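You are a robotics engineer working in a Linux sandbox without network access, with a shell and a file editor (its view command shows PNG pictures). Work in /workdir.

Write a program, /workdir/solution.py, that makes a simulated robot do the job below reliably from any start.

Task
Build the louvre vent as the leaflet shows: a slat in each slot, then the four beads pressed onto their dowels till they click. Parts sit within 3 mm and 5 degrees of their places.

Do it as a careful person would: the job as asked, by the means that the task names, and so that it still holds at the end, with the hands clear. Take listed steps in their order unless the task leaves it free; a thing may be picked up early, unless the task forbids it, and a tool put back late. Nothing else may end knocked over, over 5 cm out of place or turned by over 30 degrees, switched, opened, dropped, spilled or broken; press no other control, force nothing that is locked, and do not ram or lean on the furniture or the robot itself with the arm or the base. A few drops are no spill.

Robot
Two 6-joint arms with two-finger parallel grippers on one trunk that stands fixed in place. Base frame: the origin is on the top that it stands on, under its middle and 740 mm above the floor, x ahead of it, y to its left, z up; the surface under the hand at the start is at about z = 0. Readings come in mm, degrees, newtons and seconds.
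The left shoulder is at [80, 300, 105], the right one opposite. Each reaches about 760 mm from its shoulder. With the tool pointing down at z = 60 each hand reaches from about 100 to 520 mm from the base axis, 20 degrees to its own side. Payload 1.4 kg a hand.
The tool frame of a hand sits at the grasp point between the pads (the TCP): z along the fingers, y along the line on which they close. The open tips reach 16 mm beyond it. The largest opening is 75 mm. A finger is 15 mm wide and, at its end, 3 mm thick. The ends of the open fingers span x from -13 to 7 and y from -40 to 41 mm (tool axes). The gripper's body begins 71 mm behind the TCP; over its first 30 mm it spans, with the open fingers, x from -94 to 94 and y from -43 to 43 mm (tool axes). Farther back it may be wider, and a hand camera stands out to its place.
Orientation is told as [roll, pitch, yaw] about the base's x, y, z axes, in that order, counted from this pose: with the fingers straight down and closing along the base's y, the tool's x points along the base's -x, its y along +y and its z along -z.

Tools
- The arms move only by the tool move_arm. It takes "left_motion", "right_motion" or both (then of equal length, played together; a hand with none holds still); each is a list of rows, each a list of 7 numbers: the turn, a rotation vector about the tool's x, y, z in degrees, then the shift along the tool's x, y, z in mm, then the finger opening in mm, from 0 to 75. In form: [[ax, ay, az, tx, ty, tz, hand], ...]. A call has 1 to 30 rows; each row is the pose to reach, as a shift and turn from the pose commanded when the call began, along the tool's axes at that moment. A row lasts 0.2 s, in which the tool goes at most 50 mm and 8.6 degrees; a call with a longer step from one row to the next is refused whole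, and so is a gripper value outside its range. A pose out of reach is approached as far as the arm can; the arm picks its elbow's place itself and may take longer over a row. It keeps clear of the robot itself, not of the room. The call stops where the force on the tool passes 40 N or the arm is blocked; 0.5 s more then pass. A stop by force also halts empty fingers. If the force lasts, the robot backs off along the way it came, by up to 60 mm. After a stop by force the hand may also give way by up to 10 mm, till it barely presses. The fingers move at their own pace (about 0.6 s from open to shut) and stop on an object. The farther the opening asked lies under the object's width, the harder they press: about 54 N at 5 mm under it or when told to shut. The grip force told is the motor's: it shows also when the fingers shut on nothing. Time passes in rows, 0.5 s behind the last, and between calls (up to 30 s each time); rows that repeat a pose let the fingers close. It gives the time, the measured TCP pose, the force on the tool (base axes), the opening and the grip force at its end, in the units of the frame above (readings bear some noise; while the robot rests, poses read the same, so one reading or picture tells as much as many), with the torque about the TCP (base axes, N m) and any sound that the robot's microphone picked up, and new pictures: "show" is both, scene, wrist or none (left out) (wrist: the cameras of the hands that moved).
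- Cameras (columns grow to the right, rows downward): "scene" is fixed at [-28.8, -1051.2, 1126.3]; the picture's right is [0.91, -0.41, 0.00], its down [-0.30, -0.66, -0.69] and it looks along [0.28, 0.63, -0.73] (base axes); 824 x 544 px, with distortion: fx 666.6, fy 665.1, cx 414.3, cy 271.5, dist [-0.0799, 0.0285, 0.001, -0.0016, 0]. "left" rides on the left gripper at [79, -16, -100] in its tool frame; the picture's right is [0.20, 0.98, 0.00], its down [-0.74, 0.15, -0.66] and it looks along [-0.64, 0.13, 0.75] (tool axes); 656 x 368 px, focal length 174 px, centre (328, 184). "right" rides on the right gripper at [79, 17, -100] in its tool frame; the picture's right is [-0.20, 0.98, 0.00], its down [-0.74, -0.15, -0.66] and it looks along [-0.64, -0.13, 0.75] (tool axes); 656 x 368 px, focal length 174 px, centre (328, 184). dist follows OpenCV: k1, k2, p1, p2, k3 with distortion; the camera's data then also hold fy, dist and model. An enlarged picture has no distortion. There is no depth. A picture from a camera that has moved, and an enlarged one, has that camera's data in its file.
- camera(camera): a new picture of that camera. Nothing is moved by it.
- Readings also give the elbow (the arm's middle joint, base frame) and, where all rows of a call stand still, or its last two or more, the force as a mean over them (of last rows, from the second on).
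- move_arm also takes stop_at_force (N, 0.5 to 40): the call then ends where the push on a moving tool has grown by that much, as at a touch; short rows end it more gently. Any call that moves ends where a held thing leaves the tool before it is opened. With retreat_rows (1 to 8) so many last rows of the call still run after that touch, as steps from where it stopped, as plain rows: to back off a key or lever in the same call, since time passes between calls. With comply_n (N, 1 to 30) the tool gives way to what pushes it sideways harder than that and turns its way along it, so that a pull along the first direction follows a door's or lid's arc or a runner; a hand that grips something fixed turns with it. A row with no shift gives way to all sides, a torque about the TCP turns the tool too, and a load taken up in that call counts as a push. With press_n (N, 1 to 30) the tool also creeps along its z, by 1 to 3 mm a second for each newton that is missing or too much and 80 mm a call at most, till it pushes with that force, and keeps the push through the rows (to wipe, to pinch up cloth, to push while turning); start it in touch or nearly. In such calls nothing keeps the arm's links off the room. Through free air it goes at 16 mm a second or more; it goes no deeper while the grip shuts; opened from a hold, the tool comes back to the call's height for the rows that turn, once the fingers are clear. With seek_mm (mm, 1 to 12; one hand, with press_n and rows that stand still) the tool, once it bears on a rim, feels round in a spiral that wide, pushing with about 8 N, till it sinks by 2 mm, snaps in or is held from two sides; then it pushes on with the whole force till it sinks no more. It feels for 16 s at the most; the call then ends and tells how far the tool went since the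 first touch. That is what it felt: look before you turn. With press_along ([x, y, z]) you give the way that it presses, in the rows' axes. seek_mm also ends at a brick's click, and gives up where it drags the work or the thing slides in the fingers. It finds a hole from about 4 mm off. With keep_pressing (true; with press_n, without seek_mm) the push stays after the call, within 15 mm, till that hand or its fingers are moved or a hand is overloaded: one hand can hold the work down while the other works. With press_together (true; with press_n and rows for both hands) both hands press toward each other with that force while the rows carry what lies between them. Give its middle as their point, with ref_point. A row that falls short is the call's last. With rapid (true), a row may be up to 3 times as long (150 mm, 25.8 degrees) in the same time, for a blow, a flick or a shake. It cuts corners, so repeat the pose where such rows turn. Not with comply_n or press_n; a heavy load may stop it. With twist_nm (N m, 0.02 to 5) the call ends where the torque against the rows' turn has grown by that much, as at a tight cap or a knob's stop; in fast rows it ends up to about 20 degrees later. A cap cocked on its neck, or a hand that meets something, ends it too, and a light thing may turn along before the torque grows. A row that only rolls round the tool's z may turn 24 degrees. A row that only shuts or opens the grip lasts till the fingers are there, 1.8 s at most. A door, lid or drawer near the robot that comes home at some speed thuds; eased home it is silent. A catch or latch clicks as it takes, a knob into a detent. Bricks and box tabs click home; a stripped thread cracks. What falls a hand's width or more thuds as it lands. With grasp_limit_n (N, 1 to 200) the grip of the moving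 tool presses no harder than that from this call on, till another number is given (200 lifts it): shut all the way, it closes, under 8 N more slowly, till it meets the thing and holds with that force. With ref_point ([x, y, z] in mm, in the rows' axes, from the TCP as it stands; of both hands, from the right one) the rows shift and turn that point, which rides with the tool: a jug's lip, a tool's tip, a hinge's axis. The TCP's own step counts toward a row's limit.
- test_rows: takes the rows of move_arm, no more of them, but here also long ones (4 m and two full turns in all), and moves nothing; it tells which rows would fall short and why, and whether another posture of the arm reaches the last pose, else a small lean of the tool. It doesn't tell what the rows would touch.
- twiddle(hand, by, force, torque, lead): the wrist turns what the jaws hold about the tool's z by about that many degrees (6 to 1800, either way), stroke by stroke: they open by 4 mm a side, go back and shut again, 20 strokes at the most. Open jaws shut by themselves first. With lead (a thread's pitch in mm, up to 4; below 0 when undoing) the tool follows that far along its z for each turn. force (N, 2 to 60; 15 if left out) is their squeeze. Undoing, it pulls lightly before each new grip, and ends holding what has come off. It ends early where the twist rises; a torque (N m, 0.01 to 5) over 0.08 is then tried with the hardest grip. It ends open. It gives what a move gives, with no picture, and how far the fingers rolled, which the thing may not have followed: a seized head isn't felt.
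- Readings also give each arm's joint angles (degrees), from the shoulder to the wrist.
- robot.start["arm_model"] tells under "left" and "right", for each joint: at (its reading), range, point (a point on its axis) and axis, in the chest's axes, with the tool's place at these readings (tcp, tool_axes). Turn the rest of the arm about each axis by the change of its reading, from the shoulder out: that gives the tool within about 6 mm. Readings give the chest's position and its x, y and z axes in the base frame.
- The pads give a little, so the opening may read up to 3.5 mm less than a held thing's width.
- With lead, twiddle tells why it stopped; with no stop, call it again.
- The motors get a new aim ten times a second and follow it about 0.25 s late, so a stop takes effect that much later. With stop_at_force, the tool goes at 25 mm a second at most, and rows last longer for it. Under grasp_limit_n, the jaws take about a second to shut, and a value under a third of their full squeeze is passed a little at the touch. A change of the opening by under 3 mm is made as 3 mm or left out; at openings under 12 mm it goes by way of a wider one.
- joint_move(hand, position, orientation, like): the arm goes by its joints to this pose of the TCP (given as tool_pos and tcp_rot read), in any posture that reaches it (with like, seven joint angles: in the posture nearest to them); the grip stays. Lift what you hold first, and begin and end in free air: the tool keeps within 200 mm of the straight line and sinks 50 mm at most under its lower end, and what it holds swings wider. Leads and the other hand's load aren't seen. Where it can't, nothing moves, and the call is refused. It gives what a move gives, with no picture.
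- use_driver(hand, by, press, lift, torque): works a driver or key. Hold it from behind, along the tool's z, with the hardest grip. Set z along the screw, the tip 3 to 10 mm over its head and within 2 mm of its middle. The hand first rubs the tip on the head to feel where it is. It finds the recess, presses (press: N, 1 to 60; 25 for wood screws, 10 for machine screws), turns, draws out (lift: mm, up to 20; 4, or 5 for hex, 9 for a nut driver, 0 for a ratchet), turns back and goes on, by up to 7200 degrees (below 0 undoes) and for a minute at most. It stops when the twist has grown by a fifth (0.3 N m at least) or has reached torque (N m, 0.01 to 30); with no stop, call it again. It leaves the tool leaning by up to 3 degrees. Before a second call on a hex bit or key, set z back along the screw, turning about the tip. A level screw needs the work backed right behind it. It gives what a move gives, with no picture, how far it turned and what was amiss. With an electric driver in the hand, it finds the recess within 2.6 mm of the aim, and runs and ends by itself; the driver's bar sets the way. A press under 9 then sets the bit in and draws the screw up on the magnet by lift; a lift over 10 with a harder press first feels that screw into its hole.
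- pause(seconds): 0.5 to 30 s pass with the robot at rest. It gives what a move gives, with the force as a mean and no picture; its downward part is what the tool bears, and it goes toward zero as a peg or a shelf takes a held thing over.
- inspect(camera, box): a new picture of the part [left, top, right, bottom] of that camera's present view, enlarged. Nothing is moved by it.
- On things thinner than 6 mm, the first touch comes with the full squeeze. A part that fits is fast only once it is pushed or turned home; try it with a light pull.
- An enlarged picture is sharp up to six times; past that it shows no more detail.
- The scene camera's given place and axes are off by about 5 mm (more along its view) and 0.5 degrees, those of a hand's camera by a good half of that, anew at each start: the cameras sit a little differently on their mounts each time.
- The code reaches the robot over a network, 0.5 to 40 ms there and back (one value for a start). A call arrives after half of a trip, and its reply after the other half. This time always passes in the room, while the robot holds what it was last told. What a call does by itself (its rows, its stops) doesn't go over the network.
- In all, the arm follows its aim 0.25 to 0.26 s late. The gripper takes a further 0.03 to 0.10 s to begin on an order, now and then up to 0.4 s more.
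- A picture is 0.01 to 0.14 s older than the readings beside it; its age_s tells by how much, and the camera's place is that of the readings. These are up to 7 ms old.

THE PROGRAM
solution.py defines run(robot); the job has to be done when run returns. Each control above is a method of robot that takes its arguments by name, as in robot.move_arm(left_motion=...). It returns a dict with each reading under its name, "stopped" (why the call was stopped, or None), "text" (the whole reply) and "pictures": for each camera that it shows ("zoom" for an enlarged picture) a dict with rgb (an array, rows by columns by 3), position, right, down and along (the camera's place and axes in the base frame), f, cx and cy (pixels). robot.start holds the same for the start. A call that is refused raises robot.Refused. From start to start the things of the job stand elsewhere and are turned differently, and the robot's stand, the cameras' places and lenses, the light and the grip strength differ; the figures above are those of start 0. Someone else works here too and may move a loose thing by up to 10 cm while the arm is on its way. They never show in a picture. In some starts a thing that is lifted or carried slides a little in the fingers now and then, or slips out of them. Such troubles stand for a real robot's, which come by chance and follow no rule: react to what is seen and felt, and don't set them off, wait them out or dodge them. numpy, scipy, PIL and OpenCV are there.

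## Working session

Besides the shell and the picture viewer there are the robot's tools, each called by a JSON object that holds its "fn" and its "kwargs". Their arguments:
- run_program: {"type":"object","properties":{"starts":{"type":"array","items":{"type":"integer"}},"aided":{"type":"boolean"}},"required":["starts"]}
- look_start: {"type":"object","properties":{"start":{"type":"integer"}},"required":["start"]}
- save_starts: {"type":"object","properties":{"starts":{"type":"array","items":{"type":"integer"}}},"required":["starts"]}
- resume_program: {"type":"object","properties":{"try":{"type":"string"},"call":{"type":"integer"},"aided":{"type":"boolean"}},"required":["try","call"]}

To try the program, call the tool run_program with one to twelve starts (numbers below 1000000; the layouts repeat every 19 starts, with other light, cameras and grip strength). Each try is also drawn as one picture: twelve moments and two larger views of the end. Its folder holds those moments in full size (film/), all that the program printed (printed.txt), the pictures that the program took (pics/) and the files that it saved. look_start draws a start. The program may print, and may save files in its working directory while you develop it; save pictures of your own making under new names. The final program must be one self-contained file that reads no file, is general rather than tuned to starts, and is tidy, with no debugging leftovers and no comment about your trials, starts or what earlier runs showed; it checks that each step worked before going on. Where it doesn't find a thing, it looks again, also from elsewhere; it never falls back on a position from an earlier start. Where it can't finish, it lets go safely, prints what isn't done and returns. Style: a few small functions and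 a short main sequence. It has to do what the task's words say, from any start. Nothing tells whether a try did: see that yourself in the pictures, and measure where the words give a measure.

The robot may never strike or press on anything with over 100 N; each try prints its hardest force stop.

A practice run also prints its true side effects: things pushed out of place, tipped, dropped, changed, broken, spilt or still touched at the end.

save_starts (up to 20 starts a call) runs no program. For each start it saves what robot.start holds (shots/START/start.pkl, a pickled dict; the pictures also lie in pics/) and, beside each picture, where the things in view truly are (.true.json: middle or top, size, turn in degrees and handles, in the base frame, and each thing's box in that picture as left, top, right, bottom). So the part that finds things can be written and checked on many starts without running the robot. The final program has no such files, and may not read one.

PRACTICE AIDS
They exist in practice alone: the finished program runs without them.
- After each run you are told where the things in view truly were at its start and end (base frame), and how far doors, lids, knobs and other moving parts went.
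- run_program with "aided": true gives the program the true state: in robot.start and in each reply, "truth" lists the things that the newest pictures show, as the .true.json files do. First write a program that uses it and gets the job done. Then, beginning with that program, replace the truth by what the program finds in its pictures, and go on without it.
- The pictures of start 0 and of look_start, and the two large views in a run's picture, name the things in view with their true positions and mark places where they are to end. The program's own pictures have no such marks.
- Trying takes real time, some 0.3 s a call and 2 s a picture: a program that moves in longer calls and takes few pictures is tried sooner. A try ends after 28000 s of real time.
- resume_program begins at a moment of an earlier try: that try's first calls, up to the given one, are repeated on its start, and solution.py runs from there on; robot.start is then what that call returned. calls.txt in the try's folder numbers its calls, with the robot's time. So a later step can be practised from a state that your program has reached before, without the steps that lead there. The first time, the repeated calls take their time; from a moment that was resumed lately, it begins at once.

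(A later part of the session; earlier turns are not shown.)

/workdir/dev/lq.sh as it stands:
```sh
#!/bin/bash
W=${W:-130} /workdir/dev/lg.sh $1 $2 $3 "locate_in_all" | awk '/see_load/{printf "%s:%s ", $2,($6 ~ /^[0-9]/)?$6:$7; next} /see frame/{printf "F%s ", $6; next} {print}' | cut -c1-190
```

{"fn": "run_program", "kwargs": {"starts": [61,68,69,71,72,73,74,75,76,77,79,84]}}

```text
start 61: the program ran to its end; ended at 1464 s after 700 calls; force stops 0; side effects: none; picture: runs/030_start61/film.png
truly, at the start (base frame, mm): louvre slat middle [196.0, 356.0, 28.0], turned -96.0 degrees; louvre slat middle [192.0, 315.0, 28.0], turned -96.0 degrees; louvre slat middle [188.0, 273.0, 28.0], turned -96.0 degrees; louvre slat middle [180.0, 189.0, 28.0], turned -96.0 degrees; louvre slat middle [245.0, -408.0, 28.0], turned -107.0 degrees; louvre slat middle [233.0, -448.0, 28.0], turned -107.0 degrees; louvre slat middle [221.0, -488.0, 28.0], turned -107.0 degrees; louvre slat middle [209.0, -529.0, 28.0], turned -107.0 degrees; long bead middle [433.0, -102.0, 6.0], turned -89.0 degrees; short bead middle [513.0, 283.0, 6.0], turned 147.0 degrees; long bead middle [484.0, -95.0, 6.0], turned -90.0 degrees; short bead middle [413.0, -444.0, 6.0], turned 127.0 degrees; slat holder middle [188.0, 273.0, 11.0], turned -96.0 degrees; slat holder middle [227.0, -468.0, 11.0], turned -107.0 degrees; leaflet middle [616.0, -123.0, 133.0], turned -92.0 degrees
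truly, at the end (base frame, mm): louvre slat middle [285.0, -30.0, 20.0], turned 90.0 degrees; louvre slat middle [285.0, 4.0, 20.0], turned 90.0 degrees; louvre slat middle [285.0, 38.0, 20.0], turned -90.0 degrees; louvre slat middle [285.0, -64.0, 20.0], turned 90.0 degrees; louvre slat middle [285.0, -98.0, 20.0], turned 90.0 degrees; louvre slat middle [285.0, -234.0, 20.0], turned -90.0 degrees; louvre slat middle [285.0, -200.0, 20.0], turned -90.0 degrees; louvre slat middle [285.0, -166.0, 20.0], turned -90.0 degrees; louvre slat middle [285.0, -132.0, 20.0], turned -90.0 degrees; long bead middle [362.0, -100.0, 46.0], turned -90.0 degrees; short bead middle [285.0, 77.0, 46.0], turned 90.0 degrees; long bead middle [208.0, -100.0, 46.0], turned -90.0 degrees; short bead middle [285.0, -277.0, 46.0], turned 90.0 degrees; slat holder middle [226.0, -470.0, 11.0], turned -106.0 degrees; slat holder middle [188.0, 272.0, 11.0], turned -96.0 degrees
700 2837

start 68: the program ran to its end; ended at 1249 s after 660 calls; force stops 0; side effects: none; picture: runs/030_start68/film.png
truly, at the start (base frame, mm): louvre slat middle [225.0, 303.0, 28.0], turned -77.0 degrees; louvre slat middle [234.0, 262.0, 28.0], turned -77.0 degrees; louvre slat middle [243.0, 221.0, 28.0], turned -77.0 degrees; louvre slat middle [252.0, 180.0, 28.0], turned -77.0 degrees; louvre slat middle [261.0, 139.0, 28.0], turned -77.0 degrees; louvre slat middle [198.0, -337.0, 28.0], turned -100.0 degrees; louvre slat middle [190.0, -378.0, 28.0], turned -100.0 degrees; louvre slat middle [182.0, -419.0, 28.0], turned -100.0 degrees; louvre slat middle [175.0, -461.0, 28.0], turned -100.0 degrees; long bead middle [480.0, 4.0, 6.0], turned -89.0 degrees; short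 bead middle [206.0, 397.0, 6.0], turned 90.0 degrees; long bead middle [533.0, -100.0, 6.0], turned -90.0 degrees; short bead middle [413.0, -442.0, 6.0], turned -20.0 degrees; slat holder middle [243.0, 221.0, 11.0], turned -77.0 degrees; slat holder middle [186.0, -399.0, 11.0], turned -100.0 degrees; leaflet middle [668.0, -94.0, 133.0], turned -90.0 degrees
truly, at the end (base frame, mm): louvre slat middle [335.0, 4.0, 20.0], turned 90.0 degrees; louvre slat middle [335.0, -30.0, 20.0], turned 90.0 degrees; louvre slat middle [335.0, -64.0, 20.0], turned 90.0 degrees; louvre slat middle [335.0, -132.0, 20.0], turned -90.0 degrees; louvre slat middle [335.0, -166.0, 20.0], turned -90.0 degrees; louvre slat middle [335.0, -98.0, 20.0], turned -90.0 degrees; louvre slat middle [335.0, 38.0, 20.0], turned -90.0 degrees; louvre slat middle [335.0, -234.0, 20.0], turned -90.0 degrees; louvre slat middle [335.0, -200.0, 20.0], turned -90.0 degrees; long bead middle [411.0, -100.0, 46.0], turned -90.0 degrees; short bead middle [335.0, 77.0, 46.0], turned 90.0 degrees; long bead middle [259.0, -100.0, 46.0], turned -90.0 degrees; short bead middle [335.0, -277.0, 46.0], turned 90.0 degrees; slat holder middle [186.0, -400.0, 11.0], turned -100.0 degrees; slat holder middle [243.0, 222.0, 11.0], turned -78.0 degrees
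660 2509

start 69: the program ran to its end; ended at 1080 s after 621 calls; force stops 0; side effects: none; picture: runs/030_start69/film.png
truly, at the start (base frame, mm): louvre slat middle [234.0, 227.0, 28.0], turned -82.0 degrees; louvre slat middle [240.0, 186.0, 28.0], turned -82.0 degrees; louvre slat middle [246.0, 144.0, 28.0], turned -82.0 degrees; louvre slat middle [252.0, 103.0, 28.0], turned -82.0 degrees; louvre slat middle [258.0, 61.0, 28.0], turned -82.0 degrees; louvre slat middle [274.0, -480.0, 28.0], turned -107.0 degrees; louvre slat middle [262.0, -520.0, 28.0], turned -107.0 degrees; louvre slat middle [250.0, -560.0, 28.0], turned -107.0 degrees; louvre slat middle [238.0, -601.0, 28.0], turned -107.0 degrees; long bead middle [425.0, -164.0, 6.0], turned -94.0 degrees; short bead middle [270.0, 331.0, 6.0], turned 81.0 degrees; long bead middle [483.0, -216.0, 6.0], turned -90.0 degrees; short bead middle [517.0, -470.0, 6.0], turned -101.0 degrees; leaflet middle [620.0, -206.0, 133.0], turned -89.0 degrees; slat holder middle [246.0, 144.0, 11.0], turned -82.0 degrees; slat holder middle [256.0, -540.0, 11.0], turned -107.0 degrees
truly, at the end (base frame, mm): louvre slat middle [285.0, -62.0, 20.0], turned 90.0 degrees; louvre slat middle [285.0, -96.0, 20.0], turned 90.0 degrees; louvre slat middle [285.0, -130.0, 20.0], turned 90.0 degrees; louvre slat middle [285.0, -164.0, 20.0], turned -90.0 degrees; louvre slat middle [285.0, -198.0, 20.0], turned -90.0 degrees; louvre slat middle [285.0, -334.0, 20.0], turned -90.0 degrees; louvre slat middle [284.0, -300.0, 20.0], turned -90.0 degrees; louvre slat middle [285.0, -266.0, 20.0], turned -90.0 degrees; louvre slat middle [285.0, -232.0, 20.0], turned -90.0 degrees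; long bead middle [361.0, -200.0, 46.0], turned -90.0 degrees; short bead middle [285.0, -23.0, 46.0], turned 90.0 degrees; long bead middle [208.0, -200.0, 46.0], turned -90.0 degrees; short bead middle [285.0, -377.0, 46.0], turned -90.0 degrees; slat holder middle [254.0, -548.0, 11.0], turned -107.0 degrees; slat holder middle [246.0, 146.0, 11.0], turned -82.0 degrees
c458 Trying again: the long bead slipped out of the fingers
621 2062

start 71: the program ran to its end; ended at 1540 s after 760 calls; force stops 0; side effects: none; picture: runs/030_start71/film.png
truly, at the start (base frame, mm): louvre slat middle [301.0, 416.0, 28.0], turned -67.0 degrees; louvre slat middle [318.0, 377.0, 28.0], turned -67.0 degrees; louvre slat middle [334.0, 339.0, 28.0], turned -67.0 degrees; louvre slat middle [351.0, 300.0, 28.0], turned -67.0 degrees; louvre slat middle [367.0, 262.0, 28.0], turned -67.0 degrees; louvre slat middle [190.0, -295.0, 28.0], turned -70.0 degrees; louvre slat middle [204.0, -334.0, 28.0], turned -70.0 degrees; louvre slat middle [219.0, -373.0, 28.0], turned -70.0 degrees; louvre slat middle [233.0, -413.0, 28.0], turned -70.0 degrees; long bead middle [475.0, -51.0, 6.0], turned -90.0 degrees; short bead middle [605.0, 314.0, 6.0], turned 153.0 degrees; long bead middle [518.0, -26.0, 6.0], turned -89.0 degrees; short bead middle [473.0, -426.0, 6.0], turned -105.0 degrees; slat holder middle [334.0, 339.0, 11.0], turned -67.0 degrees; slat holder middle [211.0, -354.0, 11.0], turned -70.0 degrees; leaflet middle [666.0, -36.0, 133.0], turned -88.0 degrees
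truly, at the end (base frame, mm): louvre slat middle [335.0, 20.0, 20.0], turned 90.0 degrees; louvre slat middle [335.0, -14.0, 20.0], turned 90.0 degrees; louvre slat middle [335.0, -48.0, 20.0], turned 90.0 degrees; louvre slat middle [335.0, -82.0, 20.0], turned 90.0 degrees; louvre slat middle [335.0, -116.0, 20.0], turned 90.0 degrees; louvre slat middle [335.0, 88.0, 20.0], turned 90.0 degrees; louvre slat middle [335.0, 54.0, 20.0], turned -90.0 degrees; louvre slat middle [335.0, -184.0, 20.0], turned -90.0 degrees; louvre slat middle [335.0, -150.0, 20.0], turned -90.0 degrees; long bead middle [411.0, -50.0, 46.0], turned -90.0 degrees; short bead middle [335.0, 127.0, 46.0], turned 90.0 degrees; long bead middle [258.0, -50.0, 46.0], turned -90.0 degrees; short bead middle [335.0, -227.0, 46.0], turned -90.0 degrees; slat holder middle [213.0, -357.0, 11.0], turned -70.0 degrees; slat holder middle [335.0, 338.0, 11.0], turned -67.0 degrees
760 2850

start 72: the program ran to its end; ended at 1606 s after 811 calls; force stops 0; side effects: none; picture: runs/030_start72/film.png
truly, at the start (base frame, mm): louvre slat middle [216.0, 321.0, 28.0], turned -102.0 degrees; louvre slat middle [190.0, 198.0, 28.0], turned -102.0 degrees; louvre slat middle [181.0, 157.0, 28.0], turned -102.0 degrees; louvre slat middle [334.0, -394.0, 28.0], turned -72.0 degrees; louvre slat middle [347.0, -434.0, 28.0], turned -72.0 degrees; louvre slat middle [360.0, -474.0, 28.0], turned -72.0 degrees; louvre slat middle [373.0, -514.0, 28.0], turned -72.0 degrees; long bead middle [483.0, -78.0, 6.0], turned -91.0 degrees; short bead middle [387.0, 330.0, 6.0], turned -157.0 degrees; long bead middle [534.0, -50.0, 6.0], turned -90.0 degrees; short bead middle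 [531.0, -478.0, 6.0], turned -174.0 degrees; slat holder middle [354.0, -454.0, 11.0], turned -72.0 degrees; slat holder middle [199.0, 239.0, 11.0], turned -102.0 degrees
truly, at the end (base frame, mm): louvre slat middle [335.0, 38.0, 20.0], turned 90.0 degrees; louvre slat middle [335.0, 4.0, 20.0], turned -90.0 degrees; louvre slat middle [335.0, -30.0, 20.0], turned 90.0 degrees; louvre slat middle [335.0, -64.0, 20.0], turned 90.0 degrees; louvre slat middle [335.0, -98.0, 20.0], turned 90.0 degrees; louvre slat middle [335.0, -234.0, 20.0], turned -90.0 degrees; louvre slat middle [335.0, -200.0, 20.0], turned -90.0 degrees; louvre slat middle [335.0, -166.0, 20.0], turned -90.0 degrees; louvre slat middle [335.0, -132.0, 20.0], turned -90.0 degrees; long bead middle [411.0, -100.0, 46.0], turned -90.0 degrees; short bead middle [335.0, 77.0, 46.0], turned -90.0 degrees; long bead middle [259.0, -100.0, 46.0], turned -90.0 degrees; short bead middle [335.0, -277.0, 46.0], turned -90.0 degrees; slat holder middle [355.0, -456.0, 11.0], turned -72.0 degrees; slat holder middle [199.0, 239.0, 11.0], turned -102.0 degrees
c473 Trying again: the slat didn't go in
811 2956

start 73: the program ran to its end; ended at 2637 s after 913 calls; force stops 0; side effects: lv comb4 tipped; lv comb4 is still touched; picture: runs/030_start73/film.png
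truly, at the start (base frame, mm): louvre slat middle [267.0, 374.0, 28.0], turned -95.0 degrees; louvre slat middle [264.0, 333.0, 28.0], turned -95.0 degrees; louvre slat middle [260.0, 291.0, 28.0], turned -95.0 degrees; louvre slat middle [256.0, 249.0, 28.0], turned -95.0 degrees; louvre slat middle [252.0, 207.0, 28.0], turned -95.0 degrees; louvre slat middle [186.0, -339.0, 28.0], turned -70.0 degrees; louvre slat middle [200.0, -379.0, 28.0], turned -70.0 degrees; louvre slat middle [214.0, -418.0, 28.0], turned -70.0 degrees; louvre slat middle [229.0, -458.0, 28.0], turned -70.0 degrees; long bead middle [435.0, 33.0, 6.0], turned -89.0 degrees; short bead middle [384.0, 455.0, 6.0], turned -68.0 degrees; long bead middle [487.0, -39.0, 6.0], turned -91.0 degrees; short bead middle [449.0, -390.0, 6.0], turned -51.0 degrees; slat holder middle [260.0, 291.0, 11.0], turned -95.0 degrees; slat holder middle [207.0, -398.0, 11.0], turned -70.0 degrees; leaflet middle [616.0, -80.0, 133.0], turned -90.0 degrees
truly, at the end (base frame, mm): louvre slat middle [285.0, 54.0, 20.0], turned 90.0 degrees; louvre slat middle [285.0, 20.0, 20.0], turned 90.0 degrees; louvre slat middle [285.0, -14.0, 20.0], turned -90.0 degrees; louvre slat middle [285.0, -48.0, 20.0], turned 90.0 degrees; louvre slat middle [285.0, -82.0, 20.0], turned 90.0 degrees; louvre slat middle [174.0, 12.0, 18.0], turned 179.0 degrees; louvre slat middle [285.0, -184.0, 20.0], turned -90.0 degrees; louvre slat middle [285.0, -150.0, 20.0], turned -90.0 degrees; louvre slat middle [285.0, -116.0, 20.0], turned -90.0 degrees; long bead middle [435.0, 33.0, 6.0], turned -89.0 degrees; short bead middle [384.0, 455.0, 6.0], turned -68.0 degrees; long bead middle [487.0, -39.0, 6.0], turned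 -91.0 degrees; short bead middle [449.0, -390.0, 6.0], turned -51.0 degrees; slat holder middle [260.0, 291.0, 11.0], turned -95.0 degrees; slat holder middle [110.0, -77.0, 37.0], turned 180.0 degrees
c332 Trying again: the slat didn't go in
c549 Trying again: the slat sat badly in the hand
c634 Trying again: the lost slat isn't found
c649 Trying again: the slat is not where it was
c663 Trying again: the slat is not where it was
c680 Trying again: the slat is not where it was
c765 Trying again: no slat is to be found
c853 Trying again: no slat is to be found
c877 Trying again: the slat can't be gripped where it is
c894 Trying again: the slat is not where it was
c911 Stopped, as the slat is not where it was. Not done: slat 9, long bead 1, long bead 2, short bead 1, short bead 2
913 5148

start 74: the program ran to its end; ended at 1395 s after 720 calls; force stops 0; side effects: none; picture: runs/030_start74/film.png
truly, at the start (base frame, mm): louvre slat middle [213.0, 358.0, 28.0], turned -74.0 degrees; louvre slat middle [224.0, 318.0, 28.0], turned -74.0 degrees; louvre slat middle [236.0, 278.0, 28.0], turned -74.0 degrees; louvre slat middle [248.0, 237.0, 28.0], turned -74.0 degrees; louvre slat middle [259.0, 197.0, 28.0], turned -74.0 degrees; louvre slat middle [325.0, -367.0, 28.0], turned -124.0 degrees; louvre slat middle [302.0, -401.0, 28.0], turned -124.0 degrees; louvre slat middle [278.0, -436.0, 28.0], turned -124.0 degrees; louvre slat middle [254.0, -471.0, 28.0], turned -124.0 degrees; long bead middle [480.0, -2.0, 6.0], turned 94.0 degrees; short bead middle [504.0, 265.0, 6.0], turned 38.0 degrees; long bead middle [533.0, -50.0, 6.0], turned -90.0 degrees; short bead middle [563.0, -447.0, 6.0], turned -115.0 degrees; slat holder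 middle [290.0, -419.0, 11.0], turned -124.0 degrees; slat holder middle [236.0, 278.0, 11.0], turned -74.0 degrees; leaflet middle [667.0, -128.0, 133.0], turned -88.0 degrees
truly, at the end (base frame, mm): louvre slat middle [335.0, 88.0, 20.0], turned 90.0 degrees; louvre slat middle [335.0, 54.0, 20.0], turned 90.0 degrees; louvre slat middle [335.0, 20.0, 20.0], turned 90.0 degrees; louvre slat middle [335.0, -14.0, 20.0], turned 90.0 degrees; louvre slat middle [335.0, -48.0, 20.0], turned 90.0 degrees; louvre slat middle [336.0, -184.0, 20.0], turned -90.0 degrees; louvre slat middle [335.0, -150.0, 20.0], turned -90.0 degrees; louvre slat middle [335.0, -116.0, 20.0], turned -90.0 degrees; louvre slat middle [335.0, -82.0, 20.0], turned -90.0 degrees; long bead middle [412.0, -50.0, 46.0], turned 90.0 degrees; short bead middle [335.0, 127.0, 46.0], turned 90.0 degrees; long bead middle [258.0, -50.0, 46.0], turned -90.0 degrees; short bead middle [335.0, -227.0, 46.0], turned -90.0 degrees; slat holder middle [290.0, -419.0, 11.0], turned -124.0 degrees; slat holder middle [236.0, 277.0, 11.0], turned -74.0 degrees
720 2553

start 75: the program ran to its end; ended at 4050 s after 1342 calls; force stops 0; side effects: none; picture: runs/030_start75/film.png
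truly, at the start (base frame, mm): louvre slat middle [244.0, 317.0, 28.0], turned -85.0 degrees; louvre slat middle [248.0, 276.0, 28.0], turned -85.0 degrees; louvre slat middle [251.0, 234.0, 28.0], turned -85.0 degrees; louvre slat middle [255.0, 192.0, 28.0], turned -85.0 degrees; louvre slat middle [258.0, 150.0, 28.0], turned -85.0 degrees; louvre slat middle [285.0, -383.0, 28.0], turned -86.0 degrees; louvre slat middle [288.0, -425.0, 28.0], turned -86.0 degrees; louvre slat middle [291.0, -466.0, 28.0], turned -86.0 degrees; louvre slat middle [294.0, -508.0, 28.0], turned -86.0 degrees; long bead middle [433.0, -143.0, 6.0], turned -92.0 degrees; short bead middle [461.0, 172.0, 6.0], turned 121.0 degrees; long bead middle [483.0, -100.0, 6.0], turned -90.0 degrees; short bead middle [508.0, -406.0, 6.0], turned -82.0 degrees; slat holder middle [290.0, -445.0, 11.0], turned -86.0 degrees; slat holder middle [251.0, 234.0, 11.0], turned -85.0 degrees
truly, at the end (base frame, mm): louvre slat middle [285.0, 38.0, 20.0], turned 90.0 degrees; louvre slat middle [285.0, 4.0, 20.0], turned 90.0 degrees; louvre slat middle [285.0, -30.0, 20.0], turned 90.0 degrees; louvre slat middle [285.0, -64.0, 20.0], turned 90.0 degrees; louvre slat middle [285.0, -98.0, 20.0], turned 90.0 degrees; louvre slat middle [285.0, -234.0, 20.0], turned -90.0 degrees; louvre slat middle [285.0, -200.0, 20.0], turned -90.0 degrees; louvre slat middle [285.0, -166.0, 20.0], turned -90.0 degrees; louvre slat middle [285.0, -132.0, 20.0], turned -90.0 degrees; long bead middle [361.0, -100.0, 46.0], turned -90.0 degrees; short bead middle [285.0, 77.0, 46.0], turned 90.0 degrees; long bead middle [209.0, -100.0, 46.0], turned -90.0 degrees; short bead middle [285.0, -277.0, 46.0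], turned -90.0 degrees; slat holder middle [290.0, -447.0, 11.0], turned -86.0 degrees; slat holder middle [251.0, 233.0, 11.0], turned -85.0 degrees
c538 Trying again: the long bead is not where it was
c618 Trying again: the long bead can't be gripped where it is
c634 Trying again: the long bead can't be gripped where it is
c721 Trying again: the long bead is not where it was
c808 Trying again: no long bead is to be found
c892 Trying again: no long bead is to be found
c987 Trying again: the long bead can't be gripped where it is
c1075 Trying again: the long bead can't be gripped where it is
c1172 Trying again: the long bead sat badly in the hand
c1230 Trying again: the short bead is not where it was
1342 6444

start 76: the program ran to its end; ended at 1408 s after 707 calls; force stops 0; side effects: none; picture: runs/030_start76/film.png
truly, at the start (base frame, mm): louvre slat middle [365.0, 315.0, 28.0], turned -91.0 degrees; louvre slat middle [364.0, 273.0, 28.0], turned -91.0 degrees; louvre slat middle [364.0, 231.0, 28.0], turned -91.0 degrees; louvre slat middle [363.0, 189.0, 28.0], turned -91.0 degrees; louvre slat middle [362.0, 147.0, 28.0], turned -91.0 degrees; louvre slat middle [217.0, -371.0, 28.0], turned -110.0 degrees; louvre slat middle [203.0, -411.0, 28.0], turned -110.0 degrees; louvre slat middle [189.0, -450.0, 28.0], turned -110.0 degrees; louvre slat middle [175.0, -490.0, 28.0], turned -110.0 degrees; long bead middle [481.0, -157.0, 6.0], turned -88.0 degrees; short bead middle [595.0, 226.0, 6.0], turned 28.0 degrees; long bead middle [533.0, -150.0, 6.0], turned -90.0 degrees; short bead middle [507.0, -510.0, 6.0], turned -51.0 degrees; slat holder middle [364.0, 231.0, 11.0], turned -91.0 degrees; slat holder middle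 [196.0, -430.0, 11.0], turned -110.0 degrees
truly, at the end (base frame, mm): louvre slat middle [335.0, -12.0, 20.0], turned 90.0 degrees; louvre slat middle [335.0, -46.0, 20.0], turned 90.0 degrees; louvre slat middle [335.0, -80.0, 20.0], turned 90.0 degrees; louvre slat middle [335.0, -114.0, 20.0], turned 90.0 degrees; louvre slat middle [335.0, -148.0, 20.0], turned 90.0 degrees; louvre slat middle [335.0, -250.0, 20.0], turned -90.0 degrees; louvre slat middle [335.0, -216.0, 20.0], turned -90.0 degrees; louvre slat middle [335.0, -284.0, 20.0], turned -90.0 degrees; louvre slat middle [335.0, -182.0, 20.0], turned -90.0 degrees; long bead middle [412.0, -150.0, 46.0], turned -90.0 degrees; short bead middle [335.0, 27.0, 46.0], turned 90.0 degrees; long bead middle [258.0, -150.0, 46.0], turned 90.0 degrees; short bead middle [335.0, -327.0, 46.0], turned -90.0 degrees; slat holder middle [196.0, -432.0, 11.0], turned -110.0 degrees; slat holder middle [364.0, 231.0, 11.0], turned -91.0 degrees
707 2632

start 77: the program ran to its end; ended at 2373 s after 603 calls; force stops 0; side effects: none; picture: runs/030_start77/film.png
truly, at the start (base frame, mm): louvre slat middle [233.0, 278.0, 28.0], turned -96.0 degrees; louvre slat middle [228.0, 236.0, 28.0], turned -96.0 degrees; louvre slat middle [224.0, 194.0, 28.0], turned -96.0 degrees; louvre slat middle [219.0, 152.0, 28.0], turned -96.0 degrees; louvre slat middle [214.0, 111.0, 28.0], turned -96.0 degrees; louvre slat middle [129.0, -451.0, 28.0], turned -79.0 degrees; louvre slat middle [137.0, -492.0, 28.0], turned -79.0 degrees; louvre slat middle [144.0, -533.0, 28.0], turned -79.0 degrees; louvre slat middle [152.0, -575.0, 28.0], turned -79.0 degrees; long bead middle [351.0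, -5.0, 6.0], turned -89.0 degrees; short bead middle [437.0, 268.0, 6.0], turned 0.0 degrees; long bead middle [418.0, -200.0, 6.0], turned -94.0 degrees; short bead middle [321.0, -597.0, 6.0], turned 7.0 degrees; leaflet middle [567.0, -248.0, 133.0], turned -92.0 degrees; slat holder middle [224.0, 194.0, 11.0], turned -96.0 degrees; slat holder middle [140.0, -513.0, 11.0], turned -79.0 degrees
truly, at the end (base frame, mm): louvre slat middle [233.0, 278.0, 28.0], turned -96.0 degrees; louvre slat middle [228.0, 236.0, 28.0], turned -96.0 degrees; louvre slat middle [224.0, 194.0, 28.0], turned -96.0 degrees; louvre slat middle [219.0, 152.0, 28.0], turned -96.0 degrees; louvre slat middle [214.0, 111.0, 28.0], turned -96.0 degrees; louvre slat middle [235.0, -284.0, 20.0], turned -90.0 degrees; louvre slat middle [137.0, -494.0, 28.0], turned -79.0 degrees; louvre slat middle [145.0, -535.0, 28.0], turned -79.0 degrees; louvre slat middle [152.0, -576.0, 28.0], turned -79.0 degrees; long bead middle [351.0, -5.0, 6.0], turned -89.0 degrees; short bead middle [437.0, 268.0, 6.0], turned 0.0 degrees; long bead middle [418.0, -200.0, 6.0], turned -94.0 degrees; short bead middle [321.0, -597.0, 6.0], turned 7.0 degrees; slat holder middle [141.0, -514.0, 11.0], turned -79.0 degrees; slat holder middle [224.0, 194.0, 11.0], turned -96.0 degrees
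c127 Trying again: the holder is not where it was
c180 Trying again: the holder is not where it was
c232 Trying again: the holder is not where it was
c283 Trying again: the holder is not where it was
c336 Trying again: the holder is not where it was
c389 Trying again: the holder is not where it was
c443 Trying again: the holder is not where it was
c494 Trying again: the holder is not where it was
c549 Trying again: the holder is not where it was
c602 Stopped, as the holder is not where it was. Not done: slat 2, slat 3, slat 4, slat 5, slat 6, slat 7, slat 8, slat 9, long bead 1, long bead 2, short bead 1, short bead 2
603 3974

start 79: the program ran to its end; ended at 1372 s after 693 calls; force stops 0; side effects: none; picture: runs/030_start79/film.png
truly, at the start (base frame, mm): louvre slat middle [241.0, 549.0, 28.0], turned -119.0 degrees; louvre slat middle [220.0, 512.0, 28.0], turned -119.0 degrees; louvre slat middle [199.0, 475.0, 28.0], turned -119.0 degrees; louvre slat middle [179.0, 439.0, 28.0], turned -119.0 degrees; louvre slat middle [158.0, 402.0, 28.0], turned -119.0 degrees; louvre slat middle [247.0, -153.0, 28.0], turned -87.0 degrees; louvre slat middle [249.0, -195.0, 28.0], turned -87.0 degrees; louvre slat middle [252.0, -237.0, 28.0], turned -87.0 degrees; louvre slat middle [254.0, -279.0, 28.0], turned -87.0 degrees; long bead middle [516.0, -38.0, 6.0], turned 93.0 degrees; short bead middle [467.0, 445.0, 6.0], turned 170.0 degrees; long bead middle [328.0, 153.0, 6.0], turned -74.0 degrees; short bead middle [442.0, -140.0, 6.0], turned -14.0 degrees; slat holder middle [250.0, -216.0, 11.0], turned -87.0 degrees; slat holder middle [199.0, 475.0, 11.0], turned -119.0 degrees; leaflet middle [662.0, 152.0, 133.0], turned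 -93.0 degrees
truly, at the end (base frame, mm): louvre slat middle [335.0, 288.0, 20.0], turned -90.0 degrees; louvre slat middle [335.0, 220.0, 20.0], turned -90.0 degrees; louvre slat middle [335.0, 152.0, 20.0], turned 90.0 degrees; louvre slat middle [335.0, 186.0, 20.0], turned -90.0 degrees; louvre slat middle [335.0, 254.0, 20.0], turned -90.0 degrees; louvre slat middle [335.0, 16.0, 20.0], turned -90.0 degrees; louvre slat middle [335.0, 50.0, 20.0], turned -90.0 degrees; louvre slat middle [335.0, 84.0, 20.0], turned -90.0 degrees; louvre slat middle [335.0, 118.0, 20.0], turned -90.0 degrees; long bead middle [259.0, 150.0, 46.0], turned 90.0 degrees; short bead middle [335.0, 327.0, 46.0], turned 90.0 degrees; long bead middle [412.0, 150.0, 46.0], turned -90.0 degrees; short bead middle [335.0, -27.0, 46.0], turned -90.0 degrees; slat holder middle [201.0, 478.0, 11.0], turned -119.0 degrees; slat holder middle [251.0, -215.0, 11.0], turned -87.0 degrees
c274 Trying again: the slat didn't go in
693 2700

start 84: the program ran to its end; ended at 1770 s after 809 calls; force stops 0; side effects: none; picture: runs/030_start84/film.png
truly, at the start (base frame, mm): louvre slat middle [275.0, 374.0, 28.0], turned -104.0 degrees; louvre slat middle [265.0, 333.0, 28.0], turned -104.0 degrees; louvre slat middle [254.0, 293.0, 28.0], turned -104.0 degrees; louvre slat middle [244.0, 252.0, 28.0], turned -104.0 degrees; louvre slat middle [234.0, 211.0, 28.0], turned -104.0 degrees; louvre slat middle [307.0, -344.0, 28.0], turned -101.0 degrees; louvre slat middle [298.0, -386.0, 28.0], turned -101.0 degrees; louvre slat middle [290.0, -427.0, 28.0], turned -101.0 degrees; louvre slat middle [282.0, -468.0, 28.0], turned -101.0 degrees; long bead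 middle [484.0, 44.0, 6.0], turned -95.0 degrees; short bead middle [531.0, 334.0, 6.0], turned 123.0 degrees; long bead middle [348.0, -50.0, 6.0], turned 92.0 degrees; short bead middle [556.0, -287.0, 6.0], turned 80.0 degrees; slat holder middle [254.0, 293.0, 11.0], turned -104.0 degrees; slat holder middle [294.0, -406.0, 11.0], turned -101.0 degrees; leaflet middle [640.0, 30.0, 133.0], turned -94.0 degrees
truly, at the end (base frame, mm): louvre slat middle [335.0, 88.0, 20.0], turned 90.0 degrees; louvre slat middle [335.0, 54.0, 20.0], turned 90.0 degrees; louvre slat middle [335.0, 20.0, 20.0], turned 90.0 degrees; louvre slat middle [335.0, -14.0, 20.0], turned 90.0 degrees; louvre slat middle [335.0, -48.0, 20.0], turned 90.0 degrees; louvre slat middle [335.0, -184.0, 20.0], turned -90.0 degrees; louvre slat middle [335.0, -150.0, 20.0], turned -90.0 degrees; louvre slat middle [335.0, -116.0, 20.0], turned -90.0 degrees; louvre slat middle [335.0, -82.0, 20.0], turned -90.0 degrees; long bead middle [258.0, -50.0, 46.0], turned -90.0 degrees; short bead middle [335.0, 127.0, 46.0], turned 90.0 degrees; long bead middle [411.0, -50.0, 46.0], turned 90.0 degrees; short bead middle [335.0, -227.0, 46.0], turned 90.0 degrees; slat holder middle [294.0, -408.0, 11.0], turned -102.0 degrees; slat holder middle [255.0, 294.0, 11.0], turned -105.0 degrees
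c615 Trying again: the long bead is not where it was
c687 Trying again: the short bead doesn't show in the hand
c694 Trying again: the short bead sat badly in the hand
809 3512
```

```bash
cd /workdir/dev; cat lg.sh; grep -n "see holder\|plan_pick\|FOUND\|PRINT" ../runs/030_start77/log.txt | cut -c1-200 | head -30
```

```text
#!/bin/bash
# lg.sh run from to [exclude-regex]
grep -vE "sightings${4:+|$4}" /workdir/runs/$1/log.txt | grep -vE '> (survey|clear_frame)' | awk -v a=$2 -v b=$3 '{n=substr($1,2)+0; if(n>=a && n<=b) print}' | sed -E 's/ +/ /g; s/-?0\.0\b/0/g' | cut -c1-${W:-120}
89:c85  FOUND [('leaflet', [460, -278, -3]), ('frame', [214, -193, -1]), ('holder', [109, -575, 10]), ('holder', [212, 174, -7]), ('long bead', [400, -246, 85]), ('long bead', [335, -49, -89]), ('shor
92:c85    = plan_pick right holder@[109, -575, 0] slat@[102, -534, 28] [1, 0, 21, 0, -170, 0]
93:c89    L1007 p40 see holder 0.75 0.4 -1.4 1.8 -0.7 0.2 0.1
94:c89    = plan_pick right holder@[110, -575, 0] slat@[96, -492, 28] [1, 0, 21, 0, -170, 0]
95:c92    L1008 p41 see holder 0.75 1.0 -0.4 1.1 -0.3 0.2 0.1
115:c125    = plan_pick right holder@[111, -574, 0] slat@[104, -533, 28] [0, 0, 21, 0, 180, 0]
116:c127    L1017 p48 see holder 0.71 3.0 -4.2 1.1 -0.5 -0.2 0.0
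118:c127   PRINT Trying again: the holder is not where it was
155:c177    = plan_pick right holder@[113, -577, 0] slat@[106, -536, 28] [0, 0, 21, 0, 180, 0]
156:c180    L1335 p72 see holder 0.72 0.1 -1.2 1.1 -0.4 0.1 0.2
158:c180   PRINT Trying again: the holder is not where it was
191:c229    = plan_pick right holder@[113, -576, 0] slat@[106, -535, 28] [0, 0, 21, 0, 180, 0]
192:c232    L1649 p96 see holder 0.69 1.6 -1.7 1.5 -0.5 0.0 0.1
194:c232   PRINT Trying again: the holder is not where it was
231:c279    = plan_pick right holder@[120, -576, 0] slat@[127, -617, 28] [0, 0, 21, 180, 0, 0]
232:c283    L1970 p120 see holder 0.65 -3.8 0.2 0.5 -0.3 0.2 0.0
234:c283   PRINT Trying again: the holder is not where it was
271:c333    = plan_pick right holder@[113, -577, 0] slat@[127, -660, 28] [-1, 0, 21, 179, 0, 16]
272:c336    L2293 p144 see holder 0.68 3.0 0.7 0.3 -0.4 0.2 0.2
274:c336   PRINT Trying again: the holder is not where it was
309:c386    = plan_pick right holder@[112, -576, 0] slat@[119, -618, 28] [0, 0, 21, 0, 180, 0]
310:c389    L2607 p168 see holder 0.72 -0.1 -1.5 -0.4 -0.2 0.1 0.2
312:c389   PRINT Trying again: the holder is not where it was
351:c439    = plan_pick right holder@[118, -529, 0] slat@[133, -611, 28] [0, 0, 21, 180, 0, 0]
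352:c443    L2927 p192 see holder 0.63 -10.3 -4.7 0.8 -0.5 0.1 -0.4
354:c443   PRINT Trying again: the holder is not where it was
386:c491    = plan_pick right holder@[115, -530, 0] slat@[123, -571, 28] [0, 0, 21, 180, 0, 0]
387:c494    L3246 p216 see holder 0.68 -6.6 -3.3 -0.0 -0.2 0.1 -0.2
389:c494   PRINT Trying again: the holder is not where it was
422:c542    = plan_pick right holder@[114, -578, 0] slat@[121, -619, 28] [0, 0, 21, 0, 180, 0]
```

```bash
cd /workdir/dev; ./lq.sh 030_start73 515 560
```

```text
c516 L470 p122 see holder 0.88 0.7 -0.2 -0.6 0.1 -0.1 0.2
L471:0.75 L472:0.89 c522 > hand_over right seat slat@[285, 106, 20] t2147
c522 = plan_meeting [300, 50, 210, -21, 116, -116] [0, 0, 21, 0, 0, 0]
L473:0.20 L474:0.48 L475:0.75 L476:0.59 L477:0.27 L478:0.65 L479:0.17 L480:0.74 L481:0.20 c528 L482 p125 see slat 0.48 -0.2 0.3 -0.1 0.2 0 0
c530 L483 p126 see slat 0.54 -0.3 -1.8 0.1 0.1 0.1 0
L484:0.39 L485:0.41 L486:0.32 L487:0.46 L488:0.13 L489:0.49 L490:0.27 L491:0.40 L492:0.24 L493:0.38 L494:0.47 L495:0.32 L496:0.48 L497:0.18 L498:0.45 L499:0.23 L500:0.44 L501:0.28 c544 > set
c547 STOP stopped in row 11 (left hand): the force on the tool changed by as much as was asked; the commanded pose now l
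c549 !! TROUBLE hand_over the slat sat badly in the hand
c549 PRINT Trying again: the slat sat badly in the hand
c549 > hunt slat@[140, 60, 18] [140, 60, 18, 127, 127, 0] [285, 106, 20, 35, 0, 0] t2322
F0.84 F0.89 F0.79 c555 > overview t2377
c558 > overview 250 -600 t2410
```

```bash
cd /workdir/dev; python3 show.py 030_start77 1007 1017 1335 1970; cp ../v/a.png ../v/b.png; ./lq.sh 030_start73 505 523;  python3 show.py 030_start73 469 470 472 475 482 483
```

```text
c505 = misfit [[-0.9,-0.9],[-0.5,-0.2],[0.4,0.5]]
c510 > drive_home slat@[284, 65, 29] seat slat@[285, 72, 20] 0 t2108
F0.90 c512 L468 p120 see slat 0.88 0 0.5 -0.9 3.1 0.3 0
c512 = misfit [[-0.1,-0.1],[1.4,1.5],[1.4,0.9]]
c512 > fill seat slat@[285, 106, 20] t2115
c512 > take seat slat@[285, 106, 20] t2115
c512 = plan_pick right holder@[206, -385, 0] slat@[185, -326, 27] [36, 0, 34, 0, 160, 0]
c514 L469 p121 see holder 0.91 -0.5 0.6 0.7 0.2 0.2 0.4
c514 = plan_pick right holder@[206, -385, 0] slat@[185, -325, 27] [36, 0, 34, 0, 160, 0]
c516 L470 p122 see holder 0.88 0.7 -0.2 -0.6 0.1 -0.1 0.2
L471:0.75 L472:0.89 c522 > hand_over right seat slat@[285, 106, 20] t2147
c522 = plan_meeting [300, 50, 210, -21, 116, -116] [0, 0, 21, 0, 0, 0]
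```

View /workdir/v/b.png

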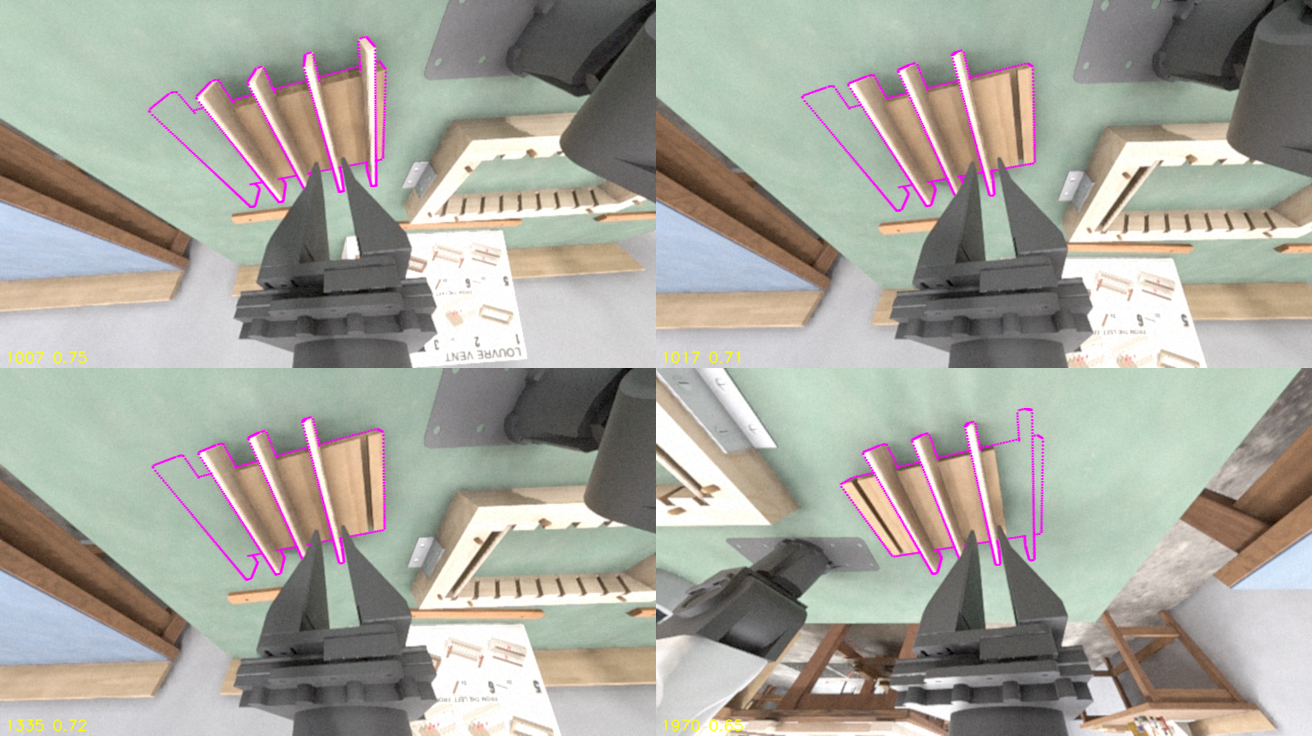

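View /workdir/v/a.png

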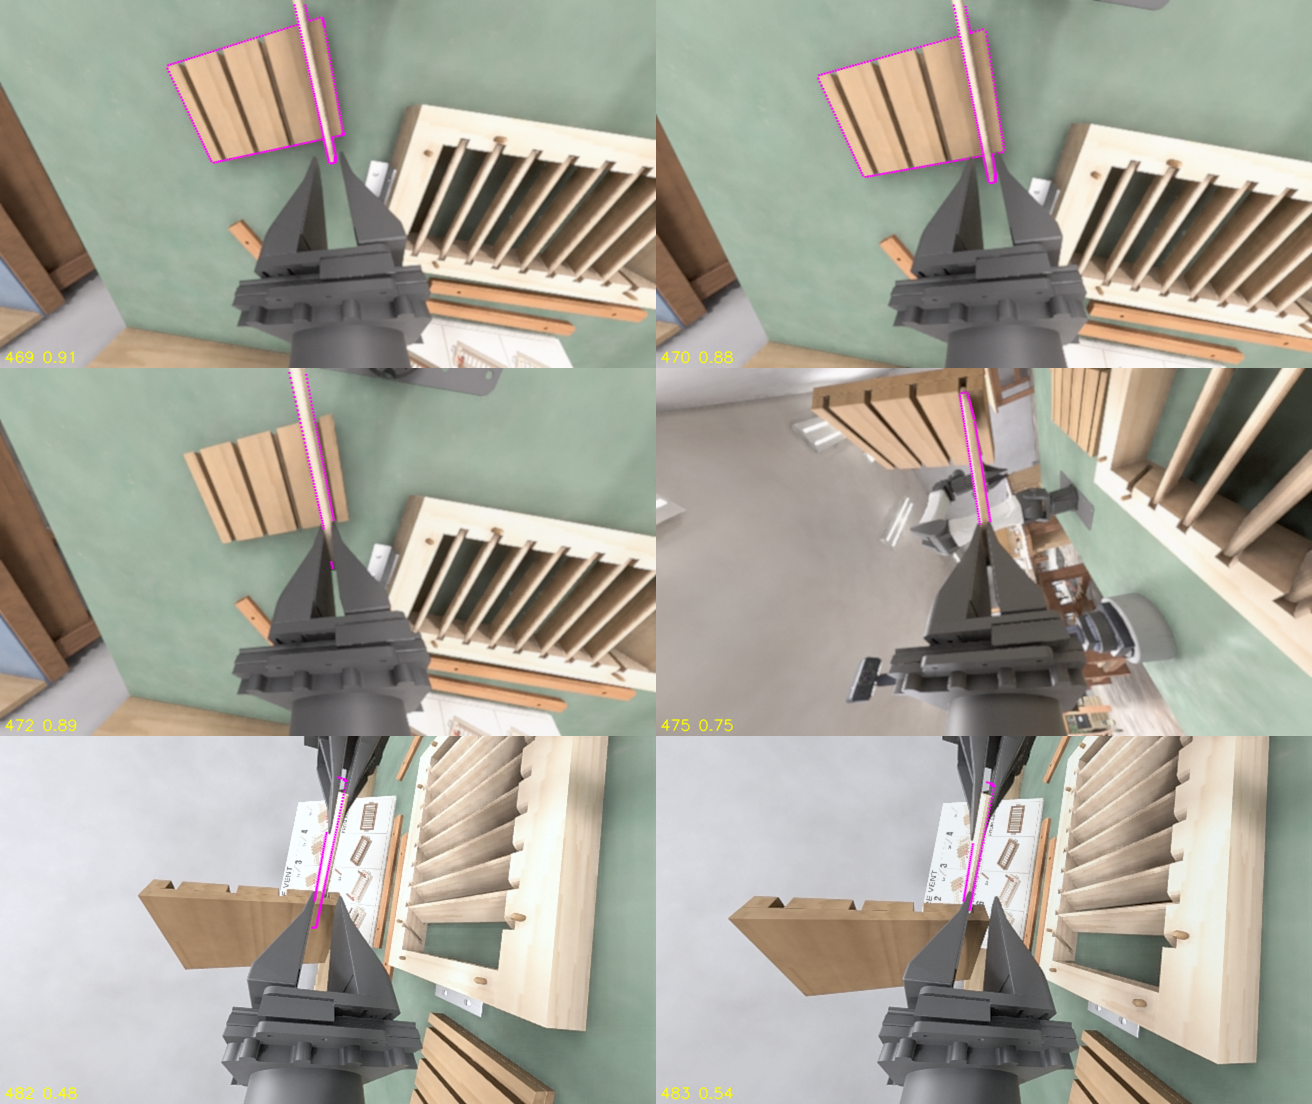

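```bash
cd /workdir/dev; ./lg.sh 030_start73 516 545 | head -20; K=2 C="(130,0,460,260)" python3 show.py 030_start73 p122 p123 p124; cp ../v/a.png ../v/b.png; ls ../runs/030_start73/film; sed -n '516,526p' ../runs/030_start73/calls.txt
```

```text
c516 L470 p122 see holder 0.88 0.7 -0.2 -0.6 0.1 -0.1 0.2
c522 L471 p123 see_load slat 0.75 -0.3 -0.1 0.2 0.1 0.1 0.1
c522 L472 p123 see_load slat 0.89 -1.1 0.3 4.5 0.4 6.2 -0.1
c522 > hand_over right seat slat@[285, 106, 20] t2147
c522 = plan_meeting [300, 50, 210, -21, 116, -116] [0, 0, 21, 0, 0, 0]
c525 L473 p124 see_load slat 0.20 0.2 0.2 -0.1 0.1 0 -0.1
c525 L474 p124 see_load slat 0.48 4.4 0.3 -12.9 0.2 -17.0 -0.1
c525 L475 p124 see_load slat 0.75 14.6 -0.2 -18.2 0.1 -27.0 0.2
c525 L476 p124 see_load slat 0.59 9.3 0.2 -10.1 0.2 -6.7 -0.2
c525 L477 p124 see_load slat 0.27 0.8 0.2 -4.7 0.2 -1.5 -0.1
c525 L478 p124 see_load slat 0.65 1.7 0.1 -4.4 0.1 -2.3 -0.1
c525 L479 p124 see_load slat 0.17 0.1 0.1 -1.9 0 -0.7 0
c525 L480 p124 see_load slat 0.74 -1.0 -0.1 1.3 -0.1 1.1 0.1
c525 L481 p124 see_load slat 0.20 0.3 -0.1 9.6 0.1 5.3 0.1
c528 L482 p125 see slat 0.48 -0.2 0.3 -0.1 0.2 0 0
c530 L483 p126 see slat 0.54 -0.3 -1.8 0.1 0.1 0.1 0
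c543 L484 p127 see_load slat 0.39 -3.2 -0.5 0.2 0.1 -0.2 -0.3
c543 L485 p127 see_load slat 0.41 -2.3 -0.1 0.1 0.1 -5.7 0
c543 L486 p127 see_load slat 0.32 -1.5 -0.1 4.0 0 -1.6 0
c543 L487 p127 see_load slat 0.46 -0.9 0 0 0 1.3 0
00_0s.png
01_61s.png
02_147s.png
03_249s.png
04_382s.png
05_592s.png
06_922s.png
07_1203s.png
08_1505s.png
09_1784s.png
10_2205s.png
11_2637s.png
516 1064.0 s inspect
517 1067.3 s move_arm
518 1068.9 s move_arm
519 1070.8 s move_arm
520 1072.2 s move_arm
521 1073.7 s move_arm
522 1073.7 s inspect
523 1082.4 s move_arm
524 1086.9 s move_arm
525 1086.9 s inspect
526 1095.3 s move_arm
```

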